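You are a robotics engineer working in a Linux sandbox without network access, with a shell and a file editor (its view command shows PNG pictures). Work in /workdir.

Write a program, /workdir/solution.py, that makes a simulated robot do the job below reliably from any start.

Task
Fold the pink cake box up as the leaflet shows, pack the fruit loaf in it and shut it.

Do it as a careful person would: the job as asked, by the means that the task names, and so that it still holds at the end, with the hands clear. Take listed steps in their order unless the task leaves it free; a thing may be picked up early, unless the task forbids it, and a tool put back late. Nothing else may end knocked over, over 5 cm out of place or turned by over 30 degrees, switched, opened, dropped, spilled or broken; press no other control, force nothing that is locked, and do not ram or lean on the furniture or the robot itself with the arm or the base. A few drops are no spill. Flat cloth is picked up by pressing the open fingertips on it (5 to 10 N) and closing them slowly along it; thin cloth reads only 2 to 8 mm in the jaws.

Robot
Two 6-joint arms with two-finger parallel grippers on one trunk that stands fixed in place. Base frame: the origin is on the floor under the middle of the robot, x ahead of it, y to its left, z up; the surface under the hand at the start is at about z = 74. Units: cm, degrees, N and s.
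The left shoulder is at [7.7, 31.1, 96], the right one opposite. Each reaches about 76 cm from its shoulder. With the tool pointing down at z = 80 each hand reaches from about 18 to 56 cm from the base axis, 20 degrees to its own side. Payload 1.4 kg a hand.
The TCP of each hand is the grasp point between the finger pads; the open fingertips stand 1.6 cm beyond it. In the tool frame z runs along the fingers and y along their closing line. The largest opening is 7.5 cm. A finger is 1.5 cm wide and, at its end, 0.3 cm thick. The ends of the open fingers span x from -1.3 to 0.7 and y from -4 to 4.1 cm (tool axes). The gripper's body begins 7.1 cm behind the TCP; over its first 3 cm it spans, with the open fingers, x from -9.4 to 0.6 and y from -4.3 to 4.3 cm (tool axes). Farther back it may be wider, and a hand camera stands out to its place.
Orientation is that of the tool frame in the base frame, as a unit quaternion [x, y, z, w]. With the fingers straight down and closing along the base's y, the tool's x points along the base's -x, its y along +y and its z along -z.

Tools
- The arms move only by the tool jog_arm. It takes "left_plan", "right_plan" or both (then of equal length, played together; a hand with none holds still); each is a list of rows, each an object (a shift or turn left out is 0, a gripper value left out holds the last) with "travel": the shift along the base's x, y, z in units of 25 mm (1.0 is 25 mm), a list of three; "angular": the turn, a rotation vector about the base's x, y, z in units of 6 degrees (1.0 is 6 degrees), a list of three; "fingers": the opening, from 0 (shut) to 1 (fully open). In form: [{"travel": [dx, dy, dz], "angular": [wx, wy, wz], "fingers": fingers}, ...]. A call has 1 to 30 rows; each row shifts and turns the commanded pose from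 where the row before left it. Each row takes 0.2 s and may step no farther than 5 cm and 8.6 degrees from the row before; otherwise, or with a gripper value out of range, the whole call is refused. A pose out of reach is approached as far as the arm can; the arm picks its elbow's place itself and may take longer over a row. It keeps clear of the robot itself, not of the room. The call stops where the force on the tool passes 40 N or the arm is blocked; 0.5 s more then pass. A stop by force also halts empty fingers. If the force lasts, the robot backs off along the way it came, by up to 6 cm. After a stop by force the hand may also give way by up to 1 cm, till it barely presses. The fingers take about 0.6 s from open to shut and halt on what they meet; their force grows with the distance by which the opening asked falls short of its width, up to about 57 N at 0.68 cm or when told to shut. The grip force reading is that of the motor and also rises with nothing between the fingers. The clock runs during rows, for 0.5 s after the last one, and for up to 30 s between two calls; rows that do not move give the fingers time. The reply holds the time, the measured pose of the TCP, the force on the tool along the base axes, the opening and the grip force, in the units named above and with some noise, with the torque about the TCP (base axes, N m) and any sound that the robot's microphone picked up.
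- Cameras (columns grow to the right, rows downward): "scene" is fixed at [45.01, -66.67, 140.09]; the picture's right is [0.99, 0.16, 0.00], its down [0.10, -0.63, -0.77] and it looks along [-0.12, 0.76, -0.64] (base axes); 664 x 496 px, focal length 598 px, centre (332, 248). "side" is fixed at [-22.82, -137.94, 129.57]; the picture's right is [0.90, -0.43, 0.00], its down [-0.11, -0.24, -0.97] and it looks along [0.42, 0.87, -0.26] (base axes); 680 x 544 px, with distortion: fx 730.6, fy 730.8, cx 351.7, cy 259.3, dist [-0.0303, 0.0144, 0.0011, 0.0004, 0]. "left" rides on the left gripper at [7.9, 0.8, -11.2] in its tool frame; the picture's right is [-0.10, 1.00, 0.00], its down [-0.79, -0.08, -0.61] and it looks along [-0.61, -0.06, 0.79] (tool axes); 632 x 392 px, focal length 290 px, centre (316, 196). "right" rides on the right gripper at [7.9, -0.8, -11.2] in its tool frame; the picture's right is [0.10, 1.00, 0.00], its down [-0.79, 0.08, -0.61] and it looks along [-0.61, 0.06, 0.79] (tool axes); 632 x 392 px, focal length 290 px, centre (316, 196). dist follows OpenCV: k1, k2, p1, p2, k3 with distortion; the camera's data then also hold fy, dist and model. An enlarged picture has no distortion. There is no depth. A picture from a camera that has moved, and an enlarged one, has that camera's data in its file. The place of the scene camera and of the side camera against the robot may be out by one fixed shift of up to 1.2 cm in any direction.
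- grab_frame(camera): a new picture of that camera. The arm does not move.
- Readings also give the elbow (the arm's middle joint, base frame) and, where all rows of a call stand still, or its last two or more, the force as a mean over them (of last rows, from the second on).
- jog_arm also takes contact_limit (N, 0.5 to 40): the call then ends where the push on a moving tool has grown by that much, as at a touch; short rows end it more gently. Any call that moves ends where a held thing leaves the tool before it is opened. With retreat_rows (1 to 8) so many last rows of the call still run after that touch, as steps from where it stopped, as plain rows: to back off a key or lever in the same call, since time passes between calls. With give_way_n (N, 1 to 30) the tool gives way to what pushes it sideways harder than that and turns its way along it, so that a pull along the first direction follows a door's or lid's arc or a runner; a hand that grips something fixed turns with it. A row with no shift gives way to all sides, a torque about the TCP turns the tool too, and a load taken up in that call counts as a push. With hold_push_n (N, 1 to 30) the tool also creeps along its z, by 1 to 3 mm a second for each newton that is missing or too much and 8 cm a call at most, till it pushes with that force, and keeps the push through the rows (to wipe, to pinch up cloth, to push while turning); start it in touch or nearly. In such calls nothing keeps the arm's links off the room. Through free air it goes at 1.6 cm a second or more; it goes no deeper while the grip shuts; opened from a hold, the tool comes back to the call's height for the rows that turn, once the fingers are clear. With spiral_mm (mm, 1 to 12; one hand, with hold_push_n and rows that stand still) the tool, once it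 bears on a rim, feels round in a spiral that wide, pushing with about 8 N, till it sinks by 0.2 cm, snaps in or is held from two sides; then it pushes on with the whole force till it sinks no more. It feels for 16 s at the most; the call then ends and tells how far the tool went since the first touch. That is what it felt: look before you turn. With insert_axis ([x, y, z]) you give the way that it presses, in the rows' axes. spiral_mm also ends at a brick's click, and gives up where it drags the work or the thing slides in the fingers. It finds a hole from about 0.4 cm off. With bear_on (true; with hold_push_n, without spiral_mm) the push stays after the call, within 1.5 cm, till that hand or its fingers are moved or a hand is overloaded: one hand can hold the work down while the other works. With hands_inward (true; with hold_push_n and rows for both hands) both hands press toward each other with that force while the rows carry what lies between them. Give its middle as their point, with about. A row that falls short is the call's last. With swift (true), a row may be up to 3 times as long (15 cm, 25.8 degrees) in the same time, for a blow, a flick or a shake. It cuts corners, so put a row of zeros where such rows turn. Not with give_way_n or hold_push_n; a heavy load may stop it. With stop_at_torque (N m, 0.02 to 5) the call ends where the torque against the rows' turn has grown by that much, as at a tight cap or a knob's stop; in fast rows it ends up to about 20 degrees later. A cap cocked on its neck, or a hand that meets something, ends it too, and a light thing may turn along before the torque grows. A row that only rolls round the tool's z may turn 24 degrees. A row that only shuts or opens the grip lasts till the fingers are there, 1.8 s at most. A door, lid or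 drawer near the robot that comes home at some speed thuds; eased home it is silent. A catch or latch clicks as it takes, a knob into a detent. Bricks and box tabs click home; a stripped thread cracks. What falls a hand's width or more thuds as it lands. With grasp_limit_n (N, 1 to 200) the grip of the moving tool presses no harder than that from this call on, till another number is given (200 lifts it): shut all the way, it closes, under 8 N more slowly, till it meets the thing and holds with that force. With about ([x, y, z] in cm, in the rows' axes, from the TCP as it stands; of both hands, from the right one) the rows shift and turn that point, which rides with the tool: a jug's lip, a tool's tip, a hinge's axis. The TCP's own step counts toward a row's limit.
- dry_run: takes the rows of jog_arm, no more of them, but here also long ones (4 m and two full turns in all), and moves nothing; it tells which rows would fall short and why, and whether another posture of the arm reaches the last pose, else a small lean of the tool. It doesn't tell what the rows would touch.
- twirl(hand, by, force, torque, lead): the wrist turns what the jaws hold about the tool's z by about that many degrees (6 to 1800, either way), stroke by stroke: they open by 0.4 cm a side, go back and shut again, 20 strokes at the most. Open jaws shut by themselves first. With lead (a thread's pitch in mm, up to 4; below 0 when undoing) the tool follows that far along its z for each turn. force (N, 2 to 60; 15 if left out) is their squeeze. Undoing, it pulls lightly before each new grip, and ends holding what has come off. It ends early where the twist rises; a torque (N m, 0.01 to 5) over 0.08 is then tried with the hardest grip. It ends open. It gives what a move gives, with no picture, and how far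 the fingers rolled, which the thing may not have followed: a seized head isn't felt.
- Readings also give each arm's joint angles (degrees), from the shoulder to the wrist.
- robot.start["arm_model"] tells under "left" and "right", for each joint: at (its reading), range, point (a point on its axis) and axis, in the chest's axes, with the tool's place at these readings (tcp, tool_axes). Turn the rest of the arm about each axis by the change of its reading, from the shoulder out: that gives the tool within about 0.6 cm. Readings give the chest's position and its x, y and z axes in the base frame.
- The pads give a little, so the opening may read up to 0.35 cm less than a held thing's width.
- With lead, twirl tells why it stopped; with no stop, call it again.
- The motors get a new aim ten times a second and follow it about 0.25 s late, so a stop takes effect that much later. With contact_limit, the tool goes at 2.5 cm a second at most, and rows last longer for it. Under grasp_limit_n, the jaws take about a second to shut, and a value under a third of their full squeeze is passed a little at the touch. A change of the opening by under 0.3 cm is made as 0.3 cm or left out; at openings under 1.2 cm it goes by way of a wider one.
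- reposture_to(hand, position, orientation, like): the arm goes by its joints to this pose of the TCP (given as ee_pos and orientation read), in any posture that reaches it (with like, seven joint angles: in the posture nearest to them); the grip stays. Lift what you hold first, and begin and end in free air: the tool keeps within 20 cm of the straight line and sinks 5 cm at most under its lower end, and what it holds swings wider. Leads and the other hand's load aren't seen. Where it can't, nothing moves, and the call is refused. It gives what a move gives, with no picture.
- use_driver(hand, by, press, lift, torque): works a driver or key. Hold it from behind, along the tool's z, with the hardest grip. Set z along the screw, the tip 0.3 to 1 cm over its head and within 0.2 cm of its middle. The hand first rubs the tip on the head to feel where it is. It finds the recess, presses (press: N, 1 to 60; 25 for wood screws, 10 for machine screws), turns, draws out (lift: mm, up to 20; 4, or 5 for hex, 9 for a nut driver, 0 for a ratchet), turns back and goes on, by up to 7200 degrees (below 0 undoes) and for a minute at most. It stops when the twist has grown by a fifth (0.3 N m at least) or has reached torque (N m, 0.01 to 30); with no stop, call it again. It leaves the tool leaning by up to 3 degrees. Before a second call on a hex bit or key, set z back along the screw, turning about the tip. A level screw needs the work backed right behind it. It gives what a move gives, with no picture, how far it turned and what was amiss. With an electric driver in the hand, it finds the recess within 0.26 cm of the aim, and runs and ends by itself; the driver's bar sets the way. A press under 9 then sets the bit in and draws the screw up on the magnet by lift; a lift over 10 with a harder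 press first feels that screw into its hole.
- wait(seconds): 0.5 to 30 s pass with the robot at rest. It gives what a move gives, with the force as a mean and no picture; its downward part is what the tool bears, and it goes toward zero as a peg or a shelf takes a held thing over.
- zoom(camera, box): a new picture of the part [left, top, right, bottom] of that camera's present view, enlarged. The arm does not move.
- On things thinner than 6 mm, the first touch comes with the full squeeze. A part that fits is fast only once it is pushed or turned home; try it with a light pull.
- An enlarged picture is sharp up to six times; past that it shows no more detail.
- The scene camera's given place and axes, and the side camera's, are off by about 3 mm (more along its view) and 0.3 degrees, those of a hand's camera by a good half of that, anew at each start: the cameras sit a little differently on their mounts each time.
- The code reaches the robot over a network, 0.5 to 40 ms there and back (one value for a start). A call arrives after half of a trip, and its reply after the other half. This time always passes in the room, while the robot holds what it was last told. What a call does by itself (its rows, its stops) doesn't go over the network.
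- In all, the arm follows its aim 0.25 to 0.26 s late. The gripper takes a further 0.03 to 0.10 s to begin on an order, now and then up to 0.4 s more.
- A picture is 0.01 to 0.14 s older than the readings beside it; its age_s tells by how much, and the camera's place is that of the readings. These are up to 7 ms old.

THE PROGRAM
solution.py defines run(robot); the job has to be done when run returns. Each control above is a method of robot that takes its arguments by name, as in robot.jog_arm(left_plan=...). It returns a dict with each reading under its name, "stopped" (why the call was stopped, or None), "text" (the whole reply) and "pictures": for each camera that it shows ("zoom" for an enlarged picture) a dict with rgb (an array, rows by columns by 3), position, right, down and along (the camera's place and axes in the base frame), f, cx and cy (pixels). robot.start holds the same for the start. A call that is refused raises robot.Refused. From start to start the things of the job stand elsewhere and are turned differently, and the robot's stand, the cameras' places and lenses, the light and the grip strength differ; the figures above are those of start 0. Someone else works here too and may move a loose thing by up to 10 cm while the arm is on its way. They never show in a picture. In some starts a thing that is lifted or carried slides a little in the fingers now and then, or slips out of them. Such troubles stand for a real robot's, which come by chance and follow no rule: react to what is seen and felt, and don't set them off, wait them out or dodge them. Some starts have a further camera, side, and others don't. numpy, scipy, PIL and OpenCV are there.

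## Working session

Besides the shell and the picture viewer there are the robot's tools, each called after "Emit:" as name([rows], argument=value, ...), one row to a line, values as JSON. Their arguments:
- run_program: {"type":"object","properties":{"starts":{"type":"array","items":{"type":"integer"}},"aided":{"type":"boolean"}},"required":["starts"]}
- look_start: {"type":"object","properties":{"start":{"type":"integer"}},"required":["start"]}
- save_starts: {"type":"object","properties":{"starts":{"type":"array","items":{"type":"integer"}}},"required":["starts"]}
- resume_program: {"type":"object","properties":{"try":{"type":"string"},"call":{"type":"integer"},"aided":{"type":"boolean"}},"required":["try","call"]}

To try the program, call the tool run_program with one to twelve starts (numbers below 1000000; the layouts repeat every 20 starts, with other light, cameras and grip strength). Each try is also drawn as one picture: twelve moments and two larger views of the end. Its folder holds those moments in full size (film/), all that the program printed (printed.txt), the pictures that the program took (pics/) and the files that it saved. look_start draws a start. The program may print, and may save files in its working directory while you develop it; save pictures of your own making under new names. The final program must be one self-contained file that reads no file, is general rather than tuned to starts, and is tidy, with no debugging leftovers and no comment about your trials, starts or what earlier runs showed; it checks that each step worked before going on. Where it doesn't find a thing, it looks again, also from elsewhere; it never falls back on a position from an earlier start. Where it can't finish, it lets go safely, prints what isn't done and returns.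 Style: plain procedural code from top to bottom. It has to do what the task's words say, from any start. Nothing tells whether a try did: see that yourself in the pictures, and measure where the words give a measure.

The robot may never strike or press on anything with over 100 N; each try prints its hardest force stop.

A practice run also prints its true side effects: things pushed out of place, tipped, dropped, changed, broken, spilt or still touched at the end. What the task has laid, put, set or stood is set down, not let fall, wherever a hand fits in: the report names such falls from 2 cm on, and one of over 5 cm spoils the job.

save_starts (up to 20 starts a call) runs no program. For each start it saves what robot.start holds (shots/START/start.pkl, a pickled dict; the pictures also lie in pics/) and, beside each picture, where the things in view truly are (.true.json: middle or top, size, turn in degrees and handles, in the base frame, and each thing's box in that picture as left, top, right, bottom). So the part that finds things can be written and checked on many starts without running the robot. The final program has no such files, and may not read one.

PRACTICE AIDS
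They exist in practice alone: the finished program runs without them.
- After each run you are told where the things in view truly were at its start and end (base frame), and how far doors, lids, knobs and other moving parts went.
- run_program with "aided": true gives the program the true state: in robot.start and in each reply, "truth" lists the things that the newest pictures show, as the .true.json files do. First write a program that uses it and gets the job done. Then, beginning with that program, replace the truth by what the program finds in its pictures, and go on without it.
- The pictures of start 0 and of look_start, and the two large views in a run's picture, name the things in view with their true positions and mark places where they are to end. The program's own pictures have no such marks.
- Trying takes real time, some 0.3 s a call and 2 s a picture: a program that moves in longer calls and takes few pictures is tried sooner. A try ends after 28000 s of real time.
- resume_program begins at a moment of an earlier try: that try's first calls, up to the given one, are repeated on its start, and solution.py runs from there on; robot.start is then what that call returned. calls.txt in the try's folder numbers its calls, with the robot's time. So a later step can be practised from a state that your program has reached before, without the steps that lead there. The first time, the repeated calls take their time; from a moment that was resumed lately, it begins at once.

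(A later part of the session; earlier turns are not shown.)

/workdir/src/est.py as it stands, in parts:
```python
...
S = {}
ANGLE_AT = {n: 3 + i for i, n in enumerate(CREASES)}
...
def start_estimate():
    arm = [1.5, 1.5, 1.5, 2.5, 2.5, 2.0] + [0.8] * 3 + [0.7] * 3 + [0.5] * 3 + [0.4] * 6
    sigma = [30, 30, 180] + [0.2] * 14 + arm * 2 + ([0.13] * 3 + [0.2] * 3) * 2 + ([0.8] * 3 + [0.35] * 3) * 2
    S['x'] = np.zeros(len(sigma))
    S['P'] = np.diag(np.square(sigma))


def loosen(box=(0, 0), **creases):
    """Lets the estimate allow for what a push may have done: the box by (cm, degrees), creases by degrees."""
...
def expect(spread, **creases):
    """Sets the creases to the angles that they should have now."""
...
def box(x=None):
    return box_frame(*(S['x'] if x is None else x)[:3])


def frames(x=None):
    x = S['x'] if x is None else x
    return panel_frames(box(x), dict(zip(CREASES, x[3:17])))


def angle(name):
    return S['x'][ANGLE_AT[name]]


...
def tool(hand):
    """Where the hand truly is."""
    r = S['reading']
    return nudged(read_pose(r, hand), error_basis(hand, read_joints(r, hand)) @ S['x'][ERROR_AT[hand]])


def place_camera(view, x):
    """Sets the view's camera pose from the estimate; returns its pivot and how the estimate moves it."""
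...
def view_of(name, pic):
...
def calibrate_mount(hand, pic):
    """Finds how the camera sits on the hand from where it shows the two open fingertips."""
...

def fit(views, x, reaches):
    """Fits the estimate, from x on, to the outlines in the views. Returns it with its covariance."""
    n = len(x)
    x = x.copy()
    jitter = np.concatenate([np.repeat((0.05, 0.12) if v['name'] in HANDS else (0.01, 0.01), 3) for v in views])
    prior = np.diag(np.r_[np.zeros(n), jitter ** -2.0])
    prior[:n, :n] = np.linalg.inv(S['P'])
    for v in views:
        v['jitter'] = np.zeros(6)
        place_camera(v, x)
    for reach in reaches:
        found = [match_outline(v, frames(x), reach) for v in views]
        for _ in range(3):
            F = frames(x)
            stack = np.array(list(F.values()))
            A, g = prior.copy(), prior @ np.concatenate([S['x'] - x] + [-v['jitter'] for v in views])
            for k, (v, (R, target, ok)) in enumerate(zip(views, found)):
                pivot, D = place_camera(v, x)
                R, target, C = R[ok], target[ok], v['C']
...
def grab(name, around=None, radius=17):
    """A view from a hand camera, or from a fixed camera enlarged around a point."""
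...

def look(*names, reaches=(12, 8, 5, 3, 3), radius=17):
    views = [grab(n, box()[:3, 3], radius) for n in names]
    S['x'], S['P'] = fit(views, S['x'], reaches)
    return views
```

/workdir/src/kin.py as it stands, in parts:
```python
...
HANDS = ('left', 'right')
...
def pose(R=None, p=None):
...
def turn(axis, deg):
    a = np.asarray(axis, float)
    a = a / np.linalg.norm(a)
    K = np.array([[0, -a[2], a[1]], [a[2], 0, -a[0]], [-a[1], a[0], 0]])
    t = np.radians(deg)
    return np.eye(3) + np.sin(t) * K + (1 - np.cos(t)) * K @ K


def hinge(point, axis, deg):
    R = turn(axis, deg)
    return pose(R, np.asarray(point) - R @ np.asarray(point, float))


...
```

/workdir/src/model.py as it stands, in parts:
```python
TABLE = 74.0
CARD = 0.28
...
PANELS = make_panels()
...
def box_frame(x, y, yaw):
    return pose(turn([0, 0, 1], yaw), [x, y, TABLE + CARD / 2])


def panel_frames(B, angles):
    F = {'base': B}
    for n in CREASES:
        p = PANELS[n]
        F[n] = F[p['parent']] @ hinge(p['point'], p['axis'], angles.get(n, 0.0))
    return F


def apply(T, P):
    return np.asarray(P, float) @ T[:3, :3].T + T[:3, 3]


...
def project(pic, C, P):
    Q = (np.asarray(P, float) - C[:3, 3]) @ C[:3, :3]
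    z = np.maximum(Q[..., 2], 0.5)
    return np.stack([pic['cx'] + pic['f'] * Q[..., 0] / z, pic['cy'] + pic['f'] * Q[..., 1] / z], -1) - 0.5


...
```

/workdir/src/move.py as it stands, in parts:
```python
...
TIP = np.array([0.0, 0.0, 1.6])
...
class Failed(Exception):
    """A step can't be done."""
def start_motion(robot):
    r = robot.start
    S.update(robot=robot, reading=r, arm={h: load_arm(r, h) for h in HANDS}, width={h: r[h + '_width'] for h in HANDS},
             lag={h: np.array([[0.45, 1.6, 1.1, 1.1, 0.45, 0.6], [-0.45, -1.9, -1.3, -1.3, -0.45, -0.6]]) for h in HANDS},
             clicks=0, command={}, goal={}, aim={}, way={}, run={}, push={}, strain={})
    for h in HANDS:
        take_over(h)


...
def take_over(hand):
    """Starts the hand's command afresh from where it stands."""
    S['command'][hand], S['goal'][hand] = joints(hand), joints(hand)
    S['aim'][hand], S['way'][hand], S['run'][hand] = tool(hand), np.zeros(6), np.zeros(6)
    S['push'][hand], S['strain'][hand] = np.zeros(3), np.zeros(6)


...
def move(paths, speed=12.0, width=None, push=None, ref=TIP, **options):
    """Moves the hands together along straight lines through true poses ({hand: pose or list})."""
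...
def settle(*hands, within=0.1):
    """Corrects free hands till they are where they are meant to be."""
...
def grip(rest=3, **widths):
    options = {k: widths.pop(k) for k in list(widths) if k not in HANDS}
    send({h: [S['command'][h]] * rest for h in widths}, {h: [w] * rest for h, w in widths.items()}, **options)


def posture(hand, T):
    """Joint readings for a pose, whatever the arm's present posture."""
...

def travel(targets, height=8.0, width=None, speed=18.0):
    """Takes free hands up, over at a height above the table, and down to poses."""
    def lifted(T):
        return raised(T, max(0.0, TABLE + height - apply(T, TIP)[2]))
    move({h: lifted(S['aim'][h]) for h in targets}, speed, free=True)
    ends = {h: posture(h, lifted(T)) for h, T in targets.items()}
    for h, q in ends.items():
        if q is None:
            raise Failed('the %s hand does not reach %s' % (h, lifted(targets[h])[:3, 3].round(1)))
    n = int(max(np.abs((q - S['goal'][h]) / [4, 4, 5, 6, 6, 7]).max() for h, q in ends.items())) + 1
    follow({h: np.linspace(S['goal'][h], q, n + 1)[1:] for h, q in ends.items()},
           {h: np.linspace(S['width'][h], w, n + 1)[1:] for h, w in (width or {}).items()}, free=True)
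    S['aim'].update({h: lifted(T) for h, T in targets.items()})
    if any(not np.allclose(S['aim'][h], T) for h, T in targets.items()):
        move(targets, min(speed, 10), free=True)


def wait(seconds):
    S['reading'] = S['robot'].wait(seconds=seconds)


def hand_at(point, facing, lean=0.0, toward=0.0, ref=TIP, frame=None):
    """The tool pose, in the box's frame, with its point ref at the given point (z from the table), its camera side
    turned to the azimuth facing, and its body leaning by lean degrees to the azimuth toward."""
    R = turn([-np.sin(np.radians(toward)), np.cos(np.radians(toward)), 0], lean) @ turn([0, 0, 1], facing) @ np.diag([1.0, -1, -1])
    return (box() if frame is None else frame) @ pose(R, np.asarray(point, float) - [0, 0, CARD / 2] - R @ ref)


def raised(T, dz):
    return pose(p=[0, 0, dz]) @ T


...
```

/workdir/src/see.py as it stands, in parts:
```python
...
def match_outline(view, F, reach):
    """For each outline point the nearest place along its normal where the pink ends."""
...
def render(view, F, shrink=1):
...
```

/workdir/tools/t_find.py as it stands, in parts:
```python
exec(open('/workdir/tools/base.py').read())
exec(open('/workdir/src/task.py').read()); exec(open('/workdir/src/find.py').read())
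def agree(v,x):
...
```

View /workdir/v/a.png

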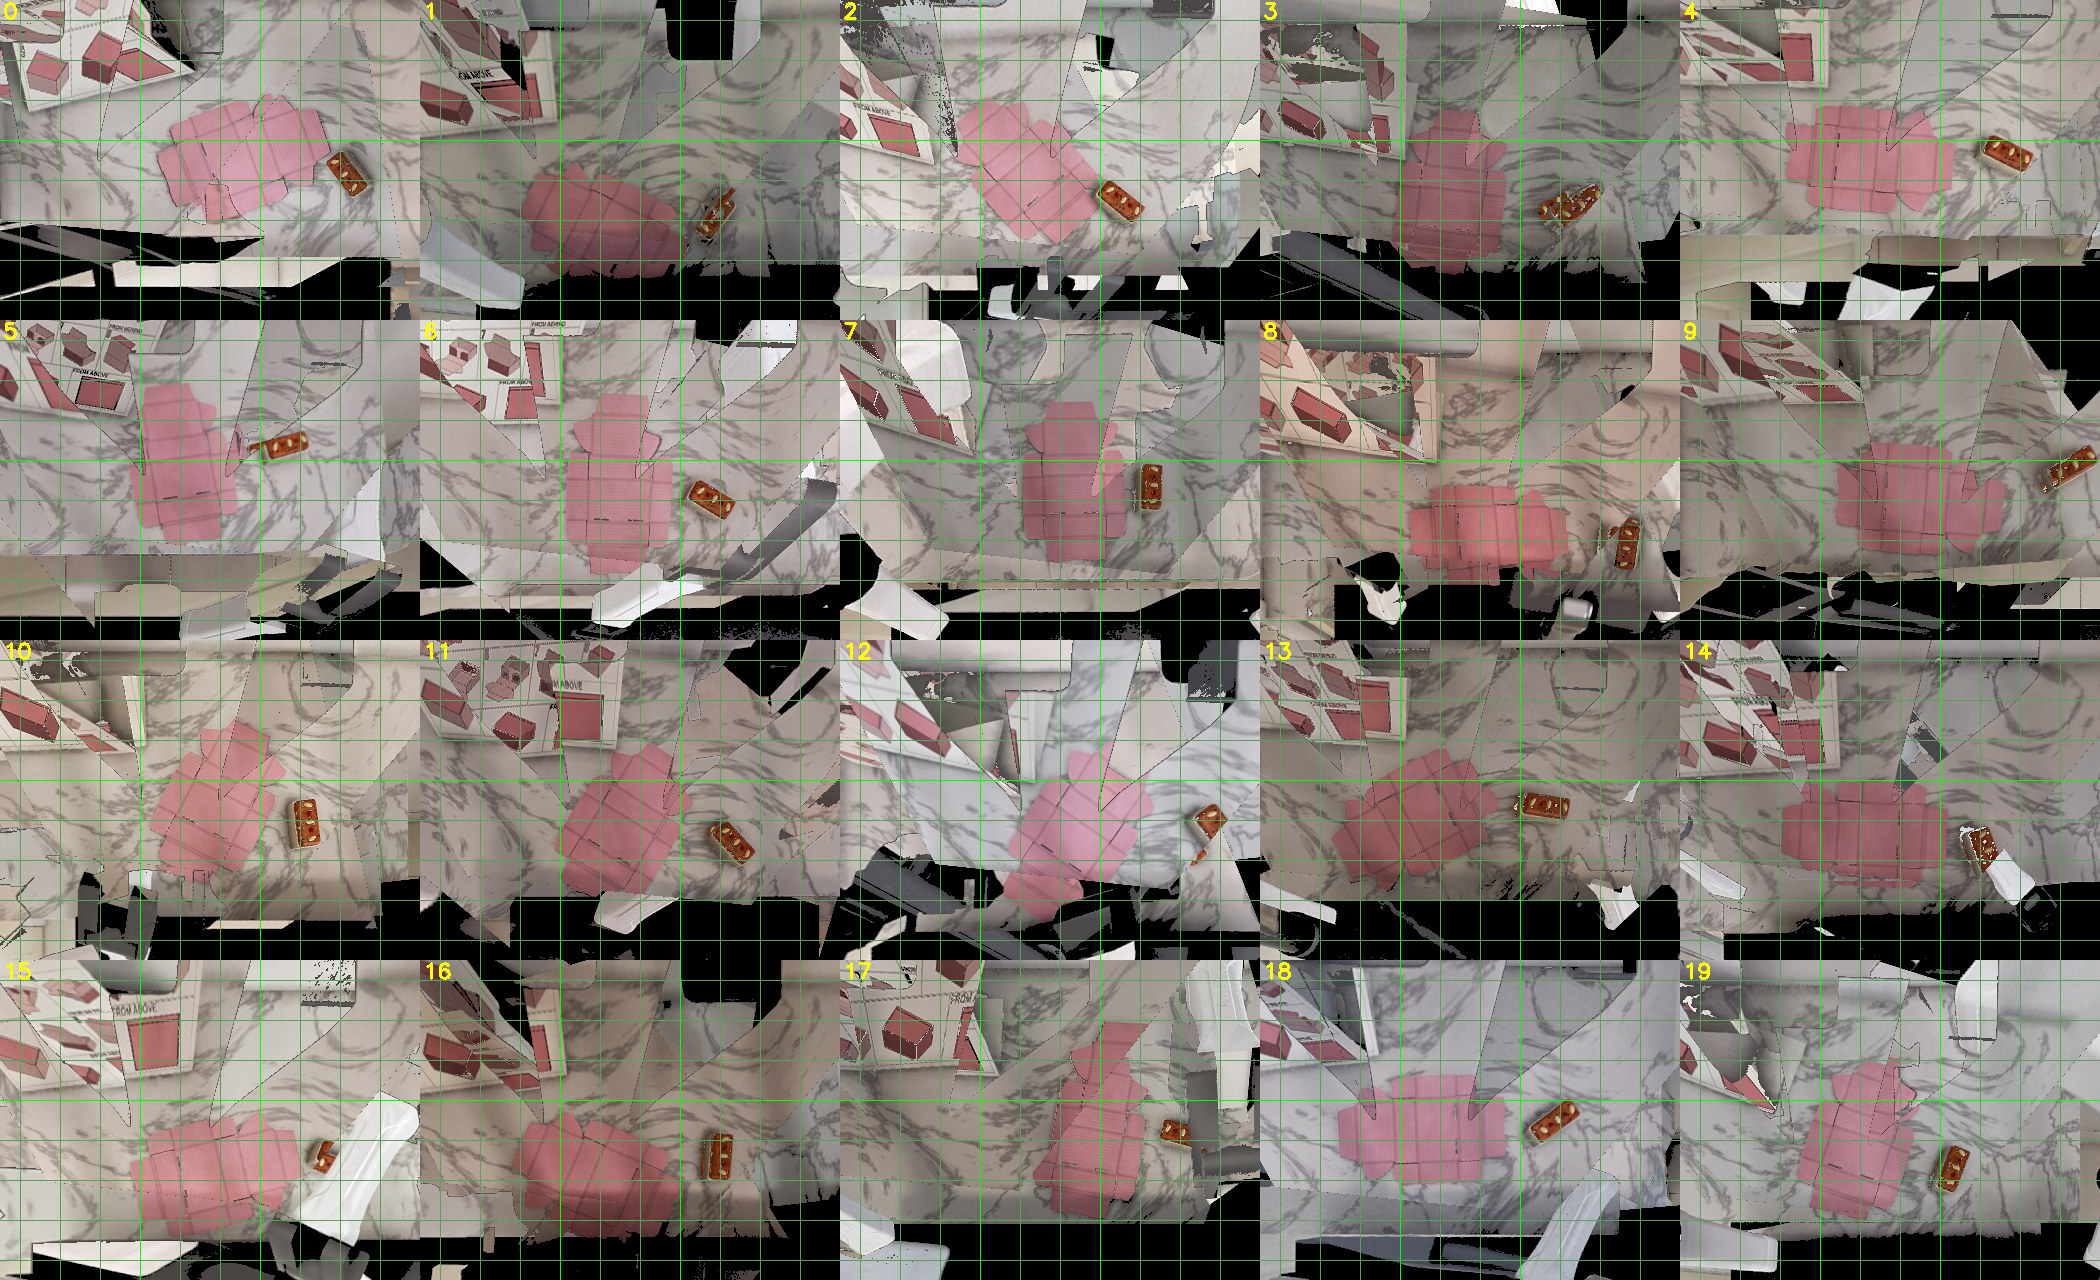

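```bash
cd /workdir; mkdir -p old; cp -r src old/src_059; cp -r tools old/tools_059
cat > src/find.py <<'E'


# ---------------------------------------------------------------- finding the box and the loaf

CELL = 0.5
GRID = np.stack(np.meshgrid(np.arange(-10, 90, CELL), np.arange(-50, 62, CELL), [TABLE + CARD], indexing='ij'), -1)[:, :, 0]


def wrap(deg):
    return (deg + 180) % 360 - 180


def tally(views, x):
    """How many of the outline points that the views should show are there, and how many they are in all."""
    hits = total = 0
    for view in views:
        place_camera(view, x)
        R, target, ok = match_outline(view, frames(x), 4)
        hits, total = hits + (ok & (np.linalg.norm(target - R[:, 4:6], axis=1) < 3)).sum(), total + len(R)
    return hits, total


def agreement(views, x):
    hits, total = tally(views, x)
    return hits / max(total, 60)


def likeness(views, x):
    """Rates an estimate: outline that is there counts for it; outline that isn't, and wrongly coloured areas, against it."""
    hits, total = tally(views, x)
    wrong = 0
    for view in views:
        drawn = render(view, frames(x), 4) > 0
        seen, blind = (m[2::4, 2::4][:drawn.shape[0], :drawn.shape[1]] for m in (view['mask'], view['hidden'] | view['crust']))
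        wrong += ((drawn != seen) & ~blind).sum()
    return hits - 0.5 * (total - hits) - 0.15 * wrong


def scan_crease(views, name, angles):
    """Sets a crease to that one of the angles at which the box is most like the views."""
    def at(a):
        x = S['x'].copy()
        x[ANGLE_AT[name]] = a
        return x
    expect(4, **{name: max(angles, key=lambda a: likeness(views, at(a)))})


def table_map(view):
    """What a view says of each cell of the table: above 0 where pink card hides it, below 0 where it is bare."""
    u = project(view['pic'], view['C'], GRID).astype(np.float32)
    evidence = np.where(view['mask'], 1, np.where(view['hidden'], 0, -0.5)).astype(np.float32)
    weight = ((GRID - view['C'][:3, 3]) @ view['C'][:3, 2] > 3) * (1 if view['name'] in HANDS else 2)
    return (cv2.remap(evidence, u[..., 0], u[..., 1], cv2.INTER_NEAREST) * weight).astype(np.float32)


def shadow(view, x, half=56):
    """The cells round the box's middle that it hides from the camera."""
    out, eye = np.zeros((2 * half + 1, 2 * half + 1), np.float32), view['C'][:3, 3]
    for name, T in frames(x).items():
        P = apply(T, np.c_[PANELS[name]['poly'], np.zeros(len(PANELS[name]['poly']))])
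        P = eye + (P - eye) * ((TABLE + CARD - eye[2]) / np.minimum(P[:, 2] - eye[2], -2))[:, None]
        cv2.fillPoly(out, [np.round((P[:, 1::-1] - x[1::-1]) / CELL + half).astype(np.int32)], 1)
    return out


def likely_places(views):
    """Tries the box, folded as it is, at all places and turns. Returns the three best unlike ones."""
    maps, found, best = [table_map(v) for v in views], [], []
    near = np.linalg.norm(GRID[..., :2] - [38, 8], axis=2) < 36
    for yaw in range(-180, 180, 6):
        x = np.r_[S['x'][:2], yaw, S['x'][3:]]
        score = near * sum(cv2.dilate(cv2.filter2D(m, -1, shadow(v, x), borderType=cv2.BORDER_CONSTANT),
                                      np.ones((9, 9) if v['name'] in HANDS else (3, 3))) for v, m in zip(views, maps))
        cell = np.unravel_index(np.argmax(cv2.GaussianBlur(score, (0, 0), 2)), score.shape)
        found.append((score.max(), *GRID[cell][:2], yaw))
    for _, *place in sorted(found, reverse=True):
        if all(abs(wrap(place[2] - p[2])) > 25 for p in best):
            best.append(place)
    return best[:3]


def locate_box(views):
    """Finds the box anywhere in the views. Tells whether it did."""
    before, fits = (S['x'], S['P']), []
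    for place in [before[0][:3]] + likely_places(views):
        S['x'], S['P'] = np.r_[place, before[0][3:]], before[1].copy()
        S['P'][:3] = S['P'][:, :3] = 0
        loosen((1.5, 4))
        x, P = fit(views, S['x'], (40, 30, 20, 12, 8, 5, 3, 3))
        fits.append((agreement(views, x), x, P))
    quality, x, P = max(fits, key=lambda f: f[0])
    S['x'], S['P'] = (x, P) if quality > 0.5 else before
    for view in views:
        place_camera(view, S['x'])
    return quality > 0.5


def look(*cameras, **ranges):
    """Updates the estimate from new pictures. Creases whose angle is in doubt are searched for over a range (low, high)."""
    views = [grab(name, box()[:3, 3]) for name in cameras]
    loosen(**{name: 15 for name in ranges})
    x, P = fit(views, S['x'], (25, 15, 8, 5, 3, 3))
    if ranges:
        before, S['x'] = S['x'], x
        for name, (low, high) in ranges.items():
            scan_crease(views, name, np.arange(low, high + 1, 4))
            before[ANGLE_AT[name]] = angle(name)
        x, S['x'] = S['x'], before
        x, P = fit(views, x, (6, 4, 3, 3))
    if agreement(views, x) < 0.3:
        raise Failed('the box is not where it was')
    S['x'], S['P'] = x, P
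    return views


def on_plane(view, pixels, z):
    """Where the rays through pixels meet the level z."""
    pic, C = view['pic'], view['C']
    rays = np.c_[(np.asarray(pixels, float) + 0.5 - [pic['cx'], pic['cy']]) / pic['f'], np.ones(len(pixels))] @ C[:3, :3].T
    return C[:3, 3] + rays * ((z - C[2, 3]) / np.minimum(rays[:, 2], -0.05))[:, None]


def see_loaf(view, height=0.0):
    """The top of a loaf that stands at a height above the table, as (x, y, yaw, how far its outline is from a whole loaf's), or None."""
    mask = cv2.morphologyEx(view['crust'].astype(np.uint8), cv2.MORPH_OPEN, np.ones((3, 3), np.uint8))
    mask = cv2.morphologyEx(mask, cv2.MORPH_CLOSE, np.ones((9, 9), np.uint8))
    best = None
    for contour in cv2.findContours(mask, cv2.RETR_EXTERNAL, cv2.CHAIN_APPROX_NONE)[0]:
        P = on_plane(view, contour[:, 0], TABLE + height + 2.65)[:, :2].astype(np.float32)
        (x, y), (a, b), yaw = cv2.minAreaRect(P)
        if a < b:
            a, b, yaw = b, a, yaw + 90
        misfit = abs(a - 10.9) + 2 * abs(b - 5.1)
        if a * b > 8 and a < 16 and b < 9 and 12 < x < 70 and abs(y) < 50 and (best is None or misfit < best[3]):
            best = x, y, yaw, misfit
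    return best
E
python3 - <<'E'
s=open('/workdir/src/est.py').read()
s=s[:s.index("\n\ndef look(")]
s=s.replace("    S['x'] = np.zeros(len(sigma))\n","    S['x'] = np.r_[38.0, 10, np.zeros(len(sigma) - 2)]\n")
open('/workdir/src/est.py','w').write(s)
E
cat > src/task.py <<'E'


# ---------------------------------------------------------------- handling the box

DOWN = np.array([0.0, 0.0, -1.0])
FOR_SIDES, FOR_FRONT, FOR_BACK, FOR_WINGS, FOR_LID = (39.5, 0, -90), (38, -3, 0), (42, -4, -3), (47, -10, 17), (39, -3, -15)


def other(hand):
    return HANDS[hand == 'left']


def named(part, s):
    return part + ('R' if s > 0 else 'L')


def cos(deg):
    return np.cos(np.radians(deg))


def sin(deg):
    return np.sin(np.radians(deg))


def require(fact, trouble):
    if not fact:
        raise Failed(trouble)


def opening(hand):
    return S['reading'][hand + '_width']


def swing(hand, x, y):
    """The azimuth from the hand's shoulder to a place."""
    foot = S['arm'][hand]['point'][0]
    return np.degrees(np.arctan2(y - foot[1], x - foot[0]))


def sided(s, point, facing, lean=0.0, toward=0.0, **options):
    """hand_at for the box's right side (s = 1), or its mirror image for the left (s = -1)."""
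    if s < 0:
        point, facing, toward = np.array(point, float) * [-1, 1, 1], 180 - facing, 180 - toward
    return hand_at(point, facing, lean, toward, **options)


def over(x, y, z, facing=180.0, lean=0.0, toward=0.0):
    """hand_at in the base frame."""
    return hand_at([x, y, z], facing, lean, toward, frame=pose(p=[0, 0, TABLE + CARD / 2]))


def aside(hand):
    return over(32, 24 if hand == 'left' else -28, 15)


def pinch_card(hand, what):
    grip(4, **{hand: 0})
    require(opening(hand) > 0.08, 'the fingers missed ' + what)


def press(hand, T, force):
    """Holds the card down with the shut fingertips."""
    move({hand: raised(T, 0.6)}, 6, free=True)
    move({hand: [T, T]}, 3, push={hand: [0 * DOWN, force * DOWN]})


def let_go(hand, dz):
    T = S['aim'][hand]
    move({hand: [T, raised(T, dz)]}, 8)
    loosen((0.3, 1))


def is_at(place, slack=1.0):
    return np.linalg.norm(S['x'][:2] - place[:2]) < slack and abs(wrap(S['x'][2] - place[2])) < 3 * slack


def find_box(views=()):
    """Looks for the box from above, with all cameras, and from other places if it isn't seen."""
    if views and locate_box(views):
        return
    for x, y, z in ((np.clip(S['x'][0], 33, 42), np.clip(S['x'][1], -6, 12), 17), (36, 4, 23), (34, 14, 20), (40, -6, 20)):
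        travel({'left': over(x, y + 12, z), 'right': over(x, y - 12, z)}, z)
        if locate_box([grab(name) for name in S['robot'].start['pictures']]):
            return
    raise Failed('the box is not to be seen')


def drag(tracks, force=13.0):
    """Presses shut fingertips on the card and draws it along: {hand: points on the table}."""
    travel({h: over(*t[0], 2) for h, t in tracks.items()}, 9, width={h: 0 for h in tracks})
    move({h: [over(*t[0], CARD)] * 2 for h, t in tracks.items()}, 3, push={h: [0 * DOWN, force * DOWN] for h in tracks})
    pushes = {}
    for h, t in tracks.items():
        d = np.diff(t, axis=0)
        pull = np.c_[0.56 * d / np.maximum(np.linalg.norm(d, axis=1), 0.05)[:, None], -np.ones(len(d))] * force
        pushes[h] = np.vstack([pull[0], pull])
    move({h: [over(*p, CARD) for p in t] for h, t in tracks.items()}, 7, push=pushes)
    move({h: [S['aim'][h], S['aim'][h], raised(S['aim'][h], 4)] for h in tracks}, 8,
         push={h: [force / 2 * DOWN, 0 * DOWN, 0 * DOWN] for h in tracks})


def place_blank():
    """Drags the flat blank to where both hands can work on it, turning it where it is clear of the things around."""
    middle = np.array([0, 3.0, 0])
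    for attempt in range(12):
        if is_at(FOR_SIDES, 1 + 0.1 * attempt):
            return
        centre, here, yaw = S['x'][:2].copy(), apply(box(), middle)[:2], S['x'][2]
        spin = wrap(FOR_SIDES[2] - yaw)
        there = apply(box_frame(*FOR_SIDES), middle)[:2] if abs(spin) < 35 else np.array([38.0, 3] if spin > 0 else [37.0, -1])
        if np.linalg.norm(centre - [38, 1]) > 8:
            hand = 'left' if centre[1] > 0 else 'right'
            shift, spin = [38, np.clip(centre[1], -3, 3)] - centre, 0.0
            there, start = here + shift, centre + [np.clip(31 - centre[0], 0, 6), 0]
            travel({other(hand): aside(other(hand))})
            drag({hand: np.linspace(start, start + shift / 0.9, 5)})
        else:
            spin = np.clip(spin, -50, 50)
            lead, steps = np.radians(spin / 0.8), np.linspace(0, 1, 7)[:, None]
            spokes = (centre - here) @ [1, 1j] + np.array([10.5j, -10.5j]) * np.exp(-0.5j * lead)
            drag({h: here + steps * (there - here) / 0.85 + (spoke * np.exp(1j * lead * steps)).view(float)
                  for h, spoke in zip(HANDS, spokes)})
        S['x'][:3] = *(there - turn([0, 0, 1], yaw + spin)[:2, :2] @ middle[:2]), yaw + spin
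        find_box()
    raise Failed('the blank does not come to the working place')


def slide_held(hand, *stops):
    """Slides the gripped box through places (x, y, yaw) on the table."""
    hold = np.linalg.inv(box()) @ S['aim'][hand]
    stops = np.vstack([[*S['x'][:2], stops[0][2] + wrap(S['x'][2] - stops[0][2])], stops])
    move({hand: [box_frame(*p) @ hold for a, b in zip(stops, stops[1:]) for p in np.linspace(a, b, 5)[1:]]}, 8, free=True)
    settle(hand)
    S['x'][:3] = stops[-1]
    loosen((0.6, 3))


def carry_by_side(s, *stops):
    """Takes the box by the top of a side and slides it through places."""
    hand = 'right' if s > 0 else 'left'

    def at(z):
        return sided(s, [7.65 + 4.5 * cos(angle(named('side', s))), -2, z], -90)
    travel({hand: at(8), other(hand): aside(other(hand))}, 9, width={hand: 3})
    look(hand)
    move({hand: [at(7.5), at(3.8)]}, 6, free=True)
    pinch_card(hand, 'the side')
    slide_held(hand, *stops)
    grip(**{hand: 3})
    move({hand: at(9)}, 8, free=True)
    look(hand)


def on_wall(z):
    return hand_at([-2.6, -4.75, z], 180)


def hold_front(place=None):
    """Grips the finished front wall with the right hand and brings the box to a place."""
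    if not 0.6 < opening('right') < 1.2 or S['width']['right'] > 0:
        travel({'right': on_wall(8)}, 8, width={'right': 3})
        look('right')
        move({'right': [on_wall(7.5), on_wall(3.4)]}, 6, free=True)
        settle('right')
        grip(4, right=0)
        require(0.6 < opening('right') < 1.2, 'the fingers missed the front wall')
    if place and not is_at(place):
        travel({'left': aside('left')}, 18)
        slide_held('right', place)
        look('right')


def leave_front():
    grip(right=3)
    move({'right': [on_wall(8), hand_at([-2.6, -21, 12], 180)]}, 12, free=True)


# ---------------------------------------------------------------- the leaflet's steps

def edge_pose(E, x, z, facing):
    """The pose in which an open finger's pad bears on a flat panel's edge, x from the crease E, and that point of the hand."""
    ref = TIP + [0, 2 * np.sign(hand_at([0, 0, 0], facing, frame=E)[:3, 1] @ E[:3, 0]), 0]
    return hand_at([x, 0, z], facing, 12, 0, ref, E), ref


def lift_edge(hand, crease, length, facing, spot, force):
    """Breaks a flat panel's crease (x, y, the panel's azimuth): a pad bears on its cut edge and carries it up,
    while the other hand holds the card down at the pose spot(z)."""
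    holder = other(hand)

    def frame():
        return box() @ pose(turn([0, 0, 1], crease[2]), [*crease[:2], 0])

    def at(x, z):
        return edge_pose(frame(), x, z, facing)[0]
    travel({holder: spot(7), hand: at(length + 0.65, 7)}, 8, width={holder: 0, hand: 4})
    look('left', 'right')
    move({holder: spot(2), hand: at(length + 0.65, 2)}, 8, free=True)
    press(holder, spot(0.25), force + 5)
    out, ref, held = frame()[:3, 0], edge_pose(frame(), 0, 0, facing)[1], S['push'][holder]
    move({hand: [at(length + 0.65, 0)] * 2}, 3, push={hand: [0 * DOWN, 4 * DOWN]}, ref=ref)
    move({hand: at(length, 0), holder: S['aim'][holder]}, 1,
         push={hand: 3 * DOWN - force * out, holder: held + force / 2.2 * out}, ref=ref)
    path, forces = [], []
    for a in np.linspace(0, 66, 12)[1:]:
        along, normal = cos(a) * out - sin(a) * DOWN, -sin(a) * out - cos(a) * DOWN
        path.append(at(length * cos(a) + 0.1 * sin(a), CARD / 2 + length * sin(a) - 0.1 * cos(a)))
        forces.append(-np.interp(a, [24, 66], [force, 9]) * along + 3 * min(1, a / 14) * normal)
    move({hand: path}, 3, push={hand: forces}, ref=ref)
    move({hand: [at(length, length), at(length + 1.8, 4.7)], holder: [S['aim'][holder]] * 2}, push={holder: held}, ref=ref)


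def survey(**ranges):
    travel({'right': sided(1, [12, -4, 14], -85), 'left': sided(-1, [12, -4, 14], -85)})
    look('left', 'right', **ranges)


def ready_for_sides():
    standing = [s for s in (1, -1) if angle(named('side', s)) > 70]
    if not is_at(FOR_SIDES, 2.2):
        carry_by_side(standing[0], FOR_SIDES) if standing else place_blank()


def fold_side(s):
    """Lifts a side, pushes it well past upright and holds it there, so that it springs back to upright."""
    name, hand = named('side', s), 'right' if s > 0 else 'left'
    holder = other(hand)

    def spot(z):
        return sided(s, [-4, -1, z], -90, 12, 180)

    def at(x, z):
        return sided(s, [x, -2.5, z], -90, 40, 0)
    ready_for_sides()
    if angle(name) < 14:
        lift_edge(hand, (7.65 * s, -2, 90 - 90 * s), 5.3, -90 * s, spot, 17)
    else:
        travel({holder: spot(2), hand: at(15, 4)}, 8, width={holder: 0, hand: 0})
        press(holder, spot(0.25), 22)
    move({hand: [at(15, 4), at(14.5, 0.8)]}, width={hand: 0}, free=True)
    move({hand: at(11.5, 0.8)}, 5)
    arc = [at(7.65 + 4 * cos(a), CARD / 2 + 4 * sin(a)) for a in np.linspace(20, 158, 11)]
    move({hand: arc}, 7)
    wait(12)
    move({hand: arc[:4:-1] + [at(10.5, 6.5)]}, 8)
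    expect(8, **{name: 85})
    let_go(holder, 6)
    survey(**{name: (0, 110)})
    require(angle(name) > 76, 'the side stays at %.0f degrees' % angle(name))


def fold_front_ear(s):
    """Takes a front ear by its top and turns it in, past square, as it springs back."""
    name, hand = named('fear', s), 'right' if s > 0 else 'left'
    holder, now = other(hand), max(angle(name), 0)

    def at(a, z=3.4, place=None):
        place = a if place is None else place
        return sided(s, [7.65 - 3.7 * sin(place), -4.82 - 3.7 * cos(place), z], 90 - a, 25, 90 - a)

    def spot(z):
        return sided(s, [-3.9, 6.8, z], -112, 13, 175)
    ready_for_sides()
    first = max(now, next((a for a in range(30, 70, 3) if reaches(hand, at(a - 3, 8, 0), at(a - 3, 3.4, a))), 70))
    travel({holder: spot(7), hand: at(first, 7.5, now)}, 8, width={holder: 0, hand: 7.5})
    look('left', 'right')
    move({holder: spot(2), hand: at(first, 7, now)}, 8, free=True)
    press(holder, spot(0.25), 16)
    move({hand: at(first, place=now)}, 6, free=True)
    move({hand: at(first)}, 3, width={hand: 1.5})
    pinch_card(hand, 'the ear')
    move({hand: [at(a) for a in np.linspace(first, 150, 11)[1:]]}, 5)
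    wait(8)
    move({hand: [at(a) for a in np.linspace(150, 90, 6)[1:]]}, 6)
    grip(**{hand: 2})
    expect(6, **{name: 88})
    move({hand: at(90, 8)}, 8)
    let_go(holder, 6)
    survey(**{name: (0, 110)})
    require(angle(name) > 74, 'the ear stays at %.0f degrees' % angle(name))


def turn_to_front():
    if not is_at(FOR_FRONT, 2):
        carry_by_side(1, *[p for p in ((35, -5, -80), (33, -5, -30)) if p[2] > wrap(S['x'][2])], FOR_FRONT)
    require(is_at(FOR_FRONT, 2), 'the box slipped in the fingers')


def pusher(y, z, width=0.0, lean=40.0):
    """The pose in which the inner fingertip is at this place before the front wall, the hand leaning outward."""
    return hand_at([-2.6, y, z], 180, lean, -90, TIP + [0, width / 2, 0])


def raise_front():
    """Lifts the inner wall by its edge, grips it and draws the front wall up by it."""
    def at(front, a, r, width=0.0):
        place = [-2.6, -5.15 - 5.75 * cos(front) - r * cos(a), CARD / 2 + 5.75 * sin(front) + r * sin(a)]
        return hand_at(place, 180, 90 - max(a, 58), -90, TIP - [0, width / 2, 0])
    turn_to_front()
    lift_edge('right', (-4.1, -11.13, -90), 5.42, -90, lambda z: hand_at([-2.6, 0, z], 180, 20, 100), 20)
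    move({'right': [at(0, 30, 9, 4), at(0, 4, 7.5, 4)]}, 8, free=True)
    move({'right': [at(0, 8, 4.2, 4), at(0, 30, 3.6, 4), at(0, 55, 3.3, 3), at(0, 68, 3.2, 1), at(0, 68, 3.2)]}, 4,
         width={'right': [4, 4, 3, 1, 0]}, push={'right': 2 * box()[:3, 1]})
    pinch_card('right', 'the inner wall')
    move({'right': [at(front, 68, 3.2) for front in np.linspace(0, 72, 7)[1:]]}, 5)
    wait(3)
    move({'right': at(40, 58, 3.2)}, 5)
    grip(right=3)
    move({'right': [at(40, 58, 7.5), pusher(-18, 8), pusher(-17, 4)]}, width={'right': [3, 0, 0]}, free=True)
    expect(6, front=35, inner=15)


def roll_front():
    """Pushes the front wall upright, then rolls the inner wall over with one finger while the other backs the wall."""
    def roll(a, top, r, lean, force):
        y = -5.15 + 0.68 * sin(top) + r * sin(a) - CARD / 2 * cos(a)
        z = 5.44 + 0.68 * cos(top) + r * cos(a) + CARD / 2 * sin(a)
        width = (y + 5.3) / cos(lean) + np.interp(a, [90, 135], [1, 0])
        move({'right': pusher(y, z, width, lean)}, 2, width={'right': width},
             push={'right': force * box()[:3, :3] @ [0, max(0, cos(a)), -sin(a)]})
        expect(4, front=90, top=top, inner=a - top)

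    def spot(z):
        return hand_at([-3, 2.9, z], 180, 35, 95)
    let_go('left', 1.5)
    move({'left': spot(1.5)}, 6, free=True)
    press('left', spot(0.25), 18)
    move({'right': [pusher(-5.15 - r * cos(a), r * sin(a)) for a, r in ((28, 7.8), (50, 7.6), (70, 7.5), (91, 7.5))]}, 6)
    for step in ((35, 15, 1.5, 40, 9), (60, 38, 1.5, 35, 11), (90, 65, 1.6, 22, 11)):
        roll(*step)
    let_go('left', 1)
    move({'left': [hand_at([-3, 7, 7], 180, 33, 95), hand_at([-3, 16, 10], 180)]}, free=True)
    for step in ((105, 80, 1.7, 14, 11), (120, 88, 1.9, 8, 10), (135, 88, 2.5, 4, 8), (150, 88, 3.2, 0, 8),
                 (150, 88, 4.3, 0, 5), (155, 88, 5.3, 0, 5)):
        roll(*step)
    move({'right': pusher(-3.3, 0.3, 3.0, 0)}, 2, width={'right': 3.0}, push={'right': 6 * DOWN})


def lock_front():
    """Squeezes the double wall, then presses on its top, till both tabs have clicked into their slots."""
    for _ in range(4):
        move({'right': on_wall(1.3)}, 2, width={'right': 2.0})
        for width in (1.0, 0, 3):
            grip(5, right=width)
        expect(3, front=90, top=80, inner=100, sideL=89, sideR=89, fearL=90, fearR=90)
        loosen((0.5, 2))
        move({'right': [on_wall(7.5), on_wall(7.5)]}, 6, width={'right': [3, 0]}, free=True)
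        look('right')
        press('right', on_wall(5.7), 20)
        move({'right': [on_wall(5.7), on_wall(7.5), on_wall(7.5)]}, 8, width={'right': [0, 0, 3]})
        if S['clicks'] >= 2:
            expect(1, front=90, top=89, inner=91)
            return
        move({'right': on_wall(0.3)}, 6, free=True)
    raise Failed('the tabs do not click into their slots')


def fold_front():
    raise_front()
    roll_front()
    lock_front()


def fold_back_ear(s):
    """Pushes a back ear round with the left fingertips, well past square."""
    name, path, push = named('bear', s), [], []
    hold_front(FOR_BACK)
    now = angle(name)
    for a in np.linspace(max(now, 0) - 25, 143 if now < 40 else 155, 10):
        along, normal = np.array([-sin(a), cos(a)]), np.array([cos(a), sin(a)])
        p = np.array([7.65, 4.82]) + np.interp(a, [0, 150], [4.3, 3.2]) * along + [1.5, 0.5] * normal
        path.append(hand_at([s * p[0], p[1], 3.8], 180, 52, 100))
        push.append(box()[:3, :2] @ (-normal * [s, 1]) * 3.5 * (a > now))
    travel({'left': path[0]}, 7.5, width={'left': 0})
    move({'left': path}, 6, push={'left': push})
    wait(8)
    move({'left': path[:2:-1] + [raised(path[3], 4)]}, 8)
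    expect(6, **{name: 88})
    look('right', **{name: (0, 120)})
    require(angle(name) > 78, 'the ear stays at %.0f degrees' % angle(name))


def raise_back():
    """Tips the tray up by its front wall, so that the left hand gets under the lid and can push the back wall upright."""
    def tipped(deg):
        return box() @ hinge([0, -5.29, -CARD / 2], [1, 0, 0], deg)

    def behind(tip_by, a, r):
        return hand_at(apply(np.linalg.inv(box()) @ tipped(tip_by), [-1, 5.15 + r * cos(a), r * sin(a)]), 180, 55, 100)
    hold_front(FOR_BACK)
    hold = np.linalg.inv(box()) @ S['aim']['right']
    travel({'left': hand_at([-1, 27, 8], 180, 55, 100)}, 9, width={'left': 0})
    move({'right': [tipped(t) @ hold for t in (0, 10, 20, 30, 38)]}, 8, free=True)
    steps = ((38, -22, 19), (38, -8, 16), (28, 14, 16), (14, 36, 15.5), (0, 60, 14), (0, 75, 11), (0, 88, 9), (0, 97, 9))
    move({'right': [tipped(t) @ hold for t, _, _ in steps], 'left': [behind(*step) for step in steps]}, 8)
    wait(8)
    move({'left': [behind(0, 70, 11), behind(0, 40, 15), behind(0, 25, 20)]}, 8)
    grip(right=3)
    move({'right': on_wall(8)}, 8, free=True)
    expect(5, back=47)
    loosen((0.5, 2), lid=2)
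    travel({'left': hand_at([0, 21, 19], 175, 25, 120)}, 19)
    look('left', 'right', back=(0, 70))
    require(angle('back') > 32, 'the back wall stays at %.0f degrees' % angle('back'))


def fold_wing(s):
    """Grips a wing's front edge and rolls it far over, so that it springs back to square."""
    name = named('wing', s)

    def at(back, wing, y=16.3):
        F = panel_frames(box(), {'back': back, 'lid': angle('lid'), name: wing})[name]
        return hand_at([3.3, 0, CARD / 2], 180, 5, 0, frame=F @ pose(np.array([[s, 0, 0], [0, 0, s], [0, -1, 0]]).T * [1, -1, -1], [7.22 * s, y, 0]))
    hold_front(FOR_WINGS)
    first, last = max(angle(name), 12), 158 if angle(name) < 40 else 164
    travel({'left': at(angle('back'), first, 23)}, 20, width={'left': 5})
    look('left', 'right')
    back = angle('back')
    move({'left': [at(back, first, 23), at(back, first)]}, 6, free=True)
    pinch_card('left', 'the wing')
    move({'left': [at(back - 3, a) for a in np.linspace(first, last, 14)[1:]]}, 6)
    wait(8)
    move({'left': [at(back - 3, a) for a in np.linspace(last, 92, 6)[1:]]}, 6)
    grip(left=3)
    move({'left': at(back - 3, 92, 24)}, 8, free=True)
    expect(5, **{name: 92})
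    loosen((0.3, 1), back=3)
    look('left', 'right', **{name: (0, 110)})
    require(angle(name) > 85, 'the wing stays at %.0f degrees' % angle(name))


def fold_flap():
    """Grips the flap and folds it just past square: it has to keep its spring, which holds the lid shut."""
    def at(back, flap, r=1.3):
        F = panel_frames(box(), {'back': back, 'lid': angle('lid'), 'flap': flap})['flap']
        return hand_at([-1, 0, r + CARD / 2], 180, 12, 180, frame=F @ pose(turn([1, 0, 0], -90), [0, 19.8, 0]))
    hold_front(FOR_LID)
    first = max(angle('flap'), 8)
    travel({'left': at(angle('back'), first, 6.5)}, 18, width={'left': 4})
    look('left', 'right')
    back = angle('back')
    move({'left': [at(back, first, 6.5), at(back, first)]}, 6, free=True)
    pinch_card('left', 'the flap')
    leave_front()
    move({'left': [at(*p) for p in np.linspace((back, first), (24, 108), 10)[1:]]}, 6)
    wait(8)
    move({'left': [at(*p) for p in np.linspace((24, 108), (back, 63), 5)[1:]]}, 6)
    grip(left=3)
    move({'left': at(back, 63, 7)}, 8, free=True)
    expect(5, flap=62)
    loosen((1, 3), back=3)
    travel({'left': hand_at([3, 21, 20], 170, 25, 120), 'right': on_wall(10)}, 10)
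    look('left', 'right', flap=(0, 90))
    require(angle('flap') > 48, 'the flap stays at %.0f degrees' % angle('flap'))


def lid_frame(lid):
    """The lid's frame when it has turned so far from lying flat open: the back wall rises first."""
    return panel_frames(box(), {'back': min(lid, 90), 'lid': max(lid - 90, 0)})['lid']


def on_lid(F, y, z, slant, finger):
    """The left hand's pose with one fingertip at a place in the lid's frame F, the fingers slanting against the lid."""
    ref = TIP + [0.6, finger, 0]
    return hand_at([-1.4, y, z], 180, 90 + slant, 90, ref, F) @ hinge(ref, [0, 1, 0], -20)


def on_flap(F, flap, r, slant, gap):
    """The left hand's pose and opening with one fingertip on the flap, r from its crease, and the other a gap off the lid."""
    z = CARD / 2 * (1 - cos(flap)) + r * sin(flap)
    width = z / cos(slant) + gap
    return on_lid(F, 19.8 + r * cos(flap) + CARD / 2 * sin(flap), z, slant, -width / 2), width


def shut_lid():
    """Takes the corner of lid and flap between the open fingers, bends the flap in, brings it down inside the front wall
    and presses the lid home."""
    def bring(lid, flap, r, slant, gap, force):
        T, width = on_flap(lid_frame(lid), flap, r, slant, gap)
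        along = min(lid, 118)
        move({'left': T}, 4, width={'left': width}, push={'left': box()[:3, 1:3] @ [-force * cos(along), -force * sin(along)]})
        if lid > 130:
            settle('left', within=0.2)
        expect(5, back=min(lid, 88), lid=max(lid - 88, 0), flap=flap)
    hold_front(FOR_LID)
    T, width = on_flap(frames()['lid'], angle('flap') - 45, 4.2, 22, 3)
    travel({'left': T}, 18, width={'left': width})
    look('left', 'right')
    T, width = on_flap(frames()['lid'], angle('flap') - 4, 3.1, 24, 2.5)
    move({'left': T}, 4, width={'left': width}, free=True)
    for step in ((56, 78, 3.1, 26, 2, 1.7), (66, 92, 3.1, 30, 0.8, 3), (75, 98, 3.1, 32, 0.3, 3.3)):
        bring(*step)
    leave_front()
    travel({'right': over(36, -32, 14)}, 12)
    for step in ((92, 100, 3.1, 32, 0, 3.5), (107, 100, 3.1, 33, 0, 3.5), (122, 102, 3.1, 35, 0, 3.5),
                 (140, 114, 3.0, 40, 0, 3.3), (149, 125, 2.9, 42, 0, 3.2), (158, 124, 2.9, 46, 0, 3.2)):
        bring(*step)
    path = [on_lid(lid_frame(lid), 15.3, 0, slant, 2.9) for lid, slant in ((161, 66), (163, 85), (172, 94), (182, 104))]
    move({'left': path}, 3, width={'left': 5.8}, push={'left': np.outer([3, 3.5, 6, 10], DOWN)}, ref=TIP + [0.6, 2.9, 0])
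    wait(8)
    let_go('left', 9)
    expect(3, back=88, lid=92, flap=88)
    loosen((0.6, 2))
    travel({'left': hand_at([0, 16, 15], 175, 15, 100), 'right': hand_at([0, -12, 13], 180)}, 13)
    look('left', 'right', lid=(40, 96))
    require(angle('back') + angle('lid') > 172, 'the lid does not stay shut')


# ---------------------------------------------------------------- the loaf

PARKING = (50.0, -25.5)


def find_loaf():
    """Where the loaf lies (x, y, yaw), by the camera that shows it best; the hands look about for it if none does."""
    for x, y in ((None, None), (40, -18), (36, -2), (36, -32), (46, -24)):
        if x:
            travel({'right': over(x, y, 19), 'left': aside('left')}, 19)
        seen = [see_loaf(grab(name)) for name in S['robot'].start['pictures'] if name != 'left' or x]
        seen = min(filter(None, seen), key=lambda s: s[3], default=None)
        if seen and seen[3] < 5:
            return seen[:3]
    raise Failed('the loaf is not to be seen')


def loaf_frame(x, y, yaw, z=0.0):
    return pose(turn([0, 0, 1], yaw), [x, y, TABLE + CARD / 2 + z])


def take_loaf(x, y, yaw):
    """Goes over the loaf, looking till it lies still between the open fingers, and grips it lightly across its middle.
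    Returns where it lies and the hand's pose in that frame."""
    for _ in range(6):
        home = swing('right', x, y) + 180
        yaw = home + (yaw - home + 90) % 180 - 90
        holds = [hand_at([0.6, 0, 0.8 + 0.03 * lean], 0, lean, home - yaw, frame=pose(p=[0, 0, CARD / 2])) for lean in range(0, 40, 5)]
        hold = next((H for H in holds if reaches('right', *(loaf_frame(x, y, yaw, z) @ H for z in (0, 9)))), holds[-1])
        travel({'right': loaf_frame(x, y, yaw, 7) @ hold}, 8.5, width={'right': 7.5})
        settle('right')
        seen = see_loaf(grab('right')) or (*find_loaf(), 9)
        spin = (seen[2] - yaw + 90) % 180 - 90
        moved = np.hypot(seen[0] - x, seen[1] - y) + abs(spin) / 10
        x, y, yaw = seen[0], seen[1], yaw + spin
        if moved < 1.5 and seen[3] < 3:
            break
    else:
        raise Failed('the loaf is not seen clearly')
    move({'right': [loaf_frame(x, y, yaw, z) @ hold for z in (4, 0)]}, 6, free=True)
    settle('right')
    grip(9, right=0, grasp_limit_n=3.5)
    holding_loaf()
    return (x, y, yaw), hold


def holding_loaf():
    S['loaded'] = 3 < opening('right') < 5.8
    require(S['loaded'], 'the loaf is not in the fingers')


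def put_loaf(T, width):
    holding_loaf()
    move({'right': T}, 5, free=True)
    grip(4, right=width, grasp_limit_n=200)
    S['loaded'] = False
    move({'right': raised(T, 8)}, 7, free=True)


def park_loaf():
    """Sets the loaf down at the far right, clear of the folding."""
    place = find_loaf()
    if np.hypot(place[0] - PARKING[0], place[1] - PARKING[1]) < 2.5:
        return
    (x, y, yaw), hold = take_loaf(*place)
    upright = hold[2, 2] < -0.999
    goal = (*PARKING, 180 if upright else yaw + swing('right', *PARKING) - swing('right', x, y))
    move({'right': [loaf_frame(x, y, yaw, 1.3) @ hold, loaf_frame(*goal, 1.3) @ hold]}, 8, free=True)
    put_loaf(loaf_frame(*goal, 0.1) @ hold, 7.5)
    seen = see_loaf(grab('right'))
    require(seen and np.hypot(seen[0] - PARKING[0], seen[1] - PARKING[1]) < 3, 'the loaf is not where it was put')


def loaf_is_in():
    travel({'right': hand_at([0, 0, 9.5], 180)}, 9, width={'right': 7.5})
    seen = see_loaf(look('right')[0], CARD)
    if not seen:
        return False
    x, y, _ = apply(np.linalg.inv(box()), [*seen[:2], TABLE])
    return abs(x) < 2.3 and abs(y) < 2.2 and seen[3] < 4


def pack_loaf():
    def inside(z):
        return loaf_frame(*apply(box(), [0, 0.1, 0])[:2], S['x'][2] + 180, z) @ hold
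    travel({'left': aside('left')}, 19)
    (x, y, yaw), hold = take_loaf(*find_loaf())
    near = loaf_frame(*apply(box(), [1, -11.5, 0])[:2], S['x'][2] + 180, 1.5) @ hold
    move({'right': [loaf_frame(x, y, yaw, 1.5) @ hold, near]}, 8, free=True)
    holding_loaf()
    move({'right': [raised(near, 5.5), inside(7)]}, 8, free=True)
    settle('right')
    put_loaf(inside(0.4), 5.7)
    require(loaf_is_in(), 'the loaf does not lie in the box')


# ---------------------------------------------------------------- the job

def clear_hands():
    """Sets down what is carried, opens the fingers and draws both hands back."""
    for hand in HANDS:
        take_over(hand)
    if S['loaded']:
        drop = max(0.0, apply(tool('right'), TIP)[2] - TABLE - 1.2)
        attempt(move, {'right': raised(S['aim']['right'], -drop)}, 3, contact_limit=10)
        S['loaded'] = False
    attempt(grip, 4, grasp_limit_n=200, **{h: min(opening(h) + 2, 7.5) for h in HANDS})
    for hand in HANDS:
        for shift in (-3 * S['aim'][hand][:3, 2], -3 * S['aim'][hand][:3, 2], -4 * DOWN, -4 * DOWN):
            if apply(S['aim'][hand], TIP)[2] < TABLE + 17:
                attempt(move, {hand: pose(p=shift) @ S['aim'][hand]}, 8)


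def attempt(action, *arguments, **options):
    """Does an action; returns what went wrong, or None."""
    try:
        action(*arguments, **options)
    except (Failed, S['robot'].Refused) as trouble:
        return str(trouble) or 'the robot refused'


def begin():
    pictures = S['robot'].start['pictures']
    for hand in HANDS:
        calibrate_mount(hand, pictures[hand])
    find_box([view_of(name, pic) for name, pic in pictures.items()])
    for hand in HANDS:
        S['aim'][hand] = tool(hand)


STEPS = [('find the blank', begin), ('put the loaf aside', park_loaf), ('place the blank', place_blank),
         ('fold the right side up', fold_side, 1), ('fold the left side up', fold_side, -1),
         ('turn the right front ear in', fold_front_ear, 1), ('turn the left front ear in', fold_front_ear, -1),
         ('fold and lock the front wall', fold_front),
         ('turn the left back ear in', fold_back_ear, -1), ('turn the right back ear in', fold_back_ear, 1),
         ('fold the back wall up', raise_back),
         ('fold the left wing in', fold_wing, -1), ('fold the right wing in', fold_wing, 1), ('fold the flap in', fold_flap),
         ('pack the loaf', pack_loaf), ('shut the lid', shut_lid)]


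def do_step(action, *arguments):
    """Does a step, with a fresh look and a new try when it goes wrong. Returns the last trouble, or None."""
    trouble = attempt(action, *arguments)
    for _ in range(4):
        if not trouble:
            break
        clear_hands()
        trouble = attempt(find_box) or attempt(action, *arguments)
    return trouble


def run(robot):
    start_estimate()
    start_motion(robot)
    for k, (what, *step) in enumerate(STEPS):
        trouble = do_step(*step)
        if trouble:
            clear_hands()
            print('Could not %s: %s. Not done: %s.' % (what, trouble, ', '.join(s[0] for s in STEPS[k:])))
            return
    print('The box is folded, packed and shut.')
E
rm src/loaf.py src/exp?.py
python3 - <<'E'
s=open('/workdir/src/move.py').read()
s=s.replace("clicks=0,","clicks=0, loaded=False,")
s=s.replace("def travel(","def reaches(hand, *poses):\n    return all(posture(hand, T) is not None for T in poses)\n\n\ndef travel(")
open('/workdir/src/move.py','w').write(s)
s=open('/workdir/src/est.py').read().replace('def fit(views, x, reaches)','def fit(views, x, spans)').replace('for reach in reaches','for reach in spans')
open('/workdir/src/est.py','w').write(s)
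s=open('/workdir/src/task.py').read()
s=s.replace("""        return hand_at([3.3, 0, CARD / 2], 180, 5, 0, frame=F @ pose(np.array([[s, 0, 0], [0, 0, s], [0, -1, 0]]).T * [1, -1, -1], [7.22 * s, y, 0]))""",
"""        return hand_at([3.3, 0, CARD / 2], 180, 5, 0, frame=F @ pose([[s, 0, 0], [0, 0, 1], [0, -s, 0]], [7.22 * s, y, 0]))""")
open('/workdir/src/task.py','w').write(s)
E
```

```text
(no output)
```

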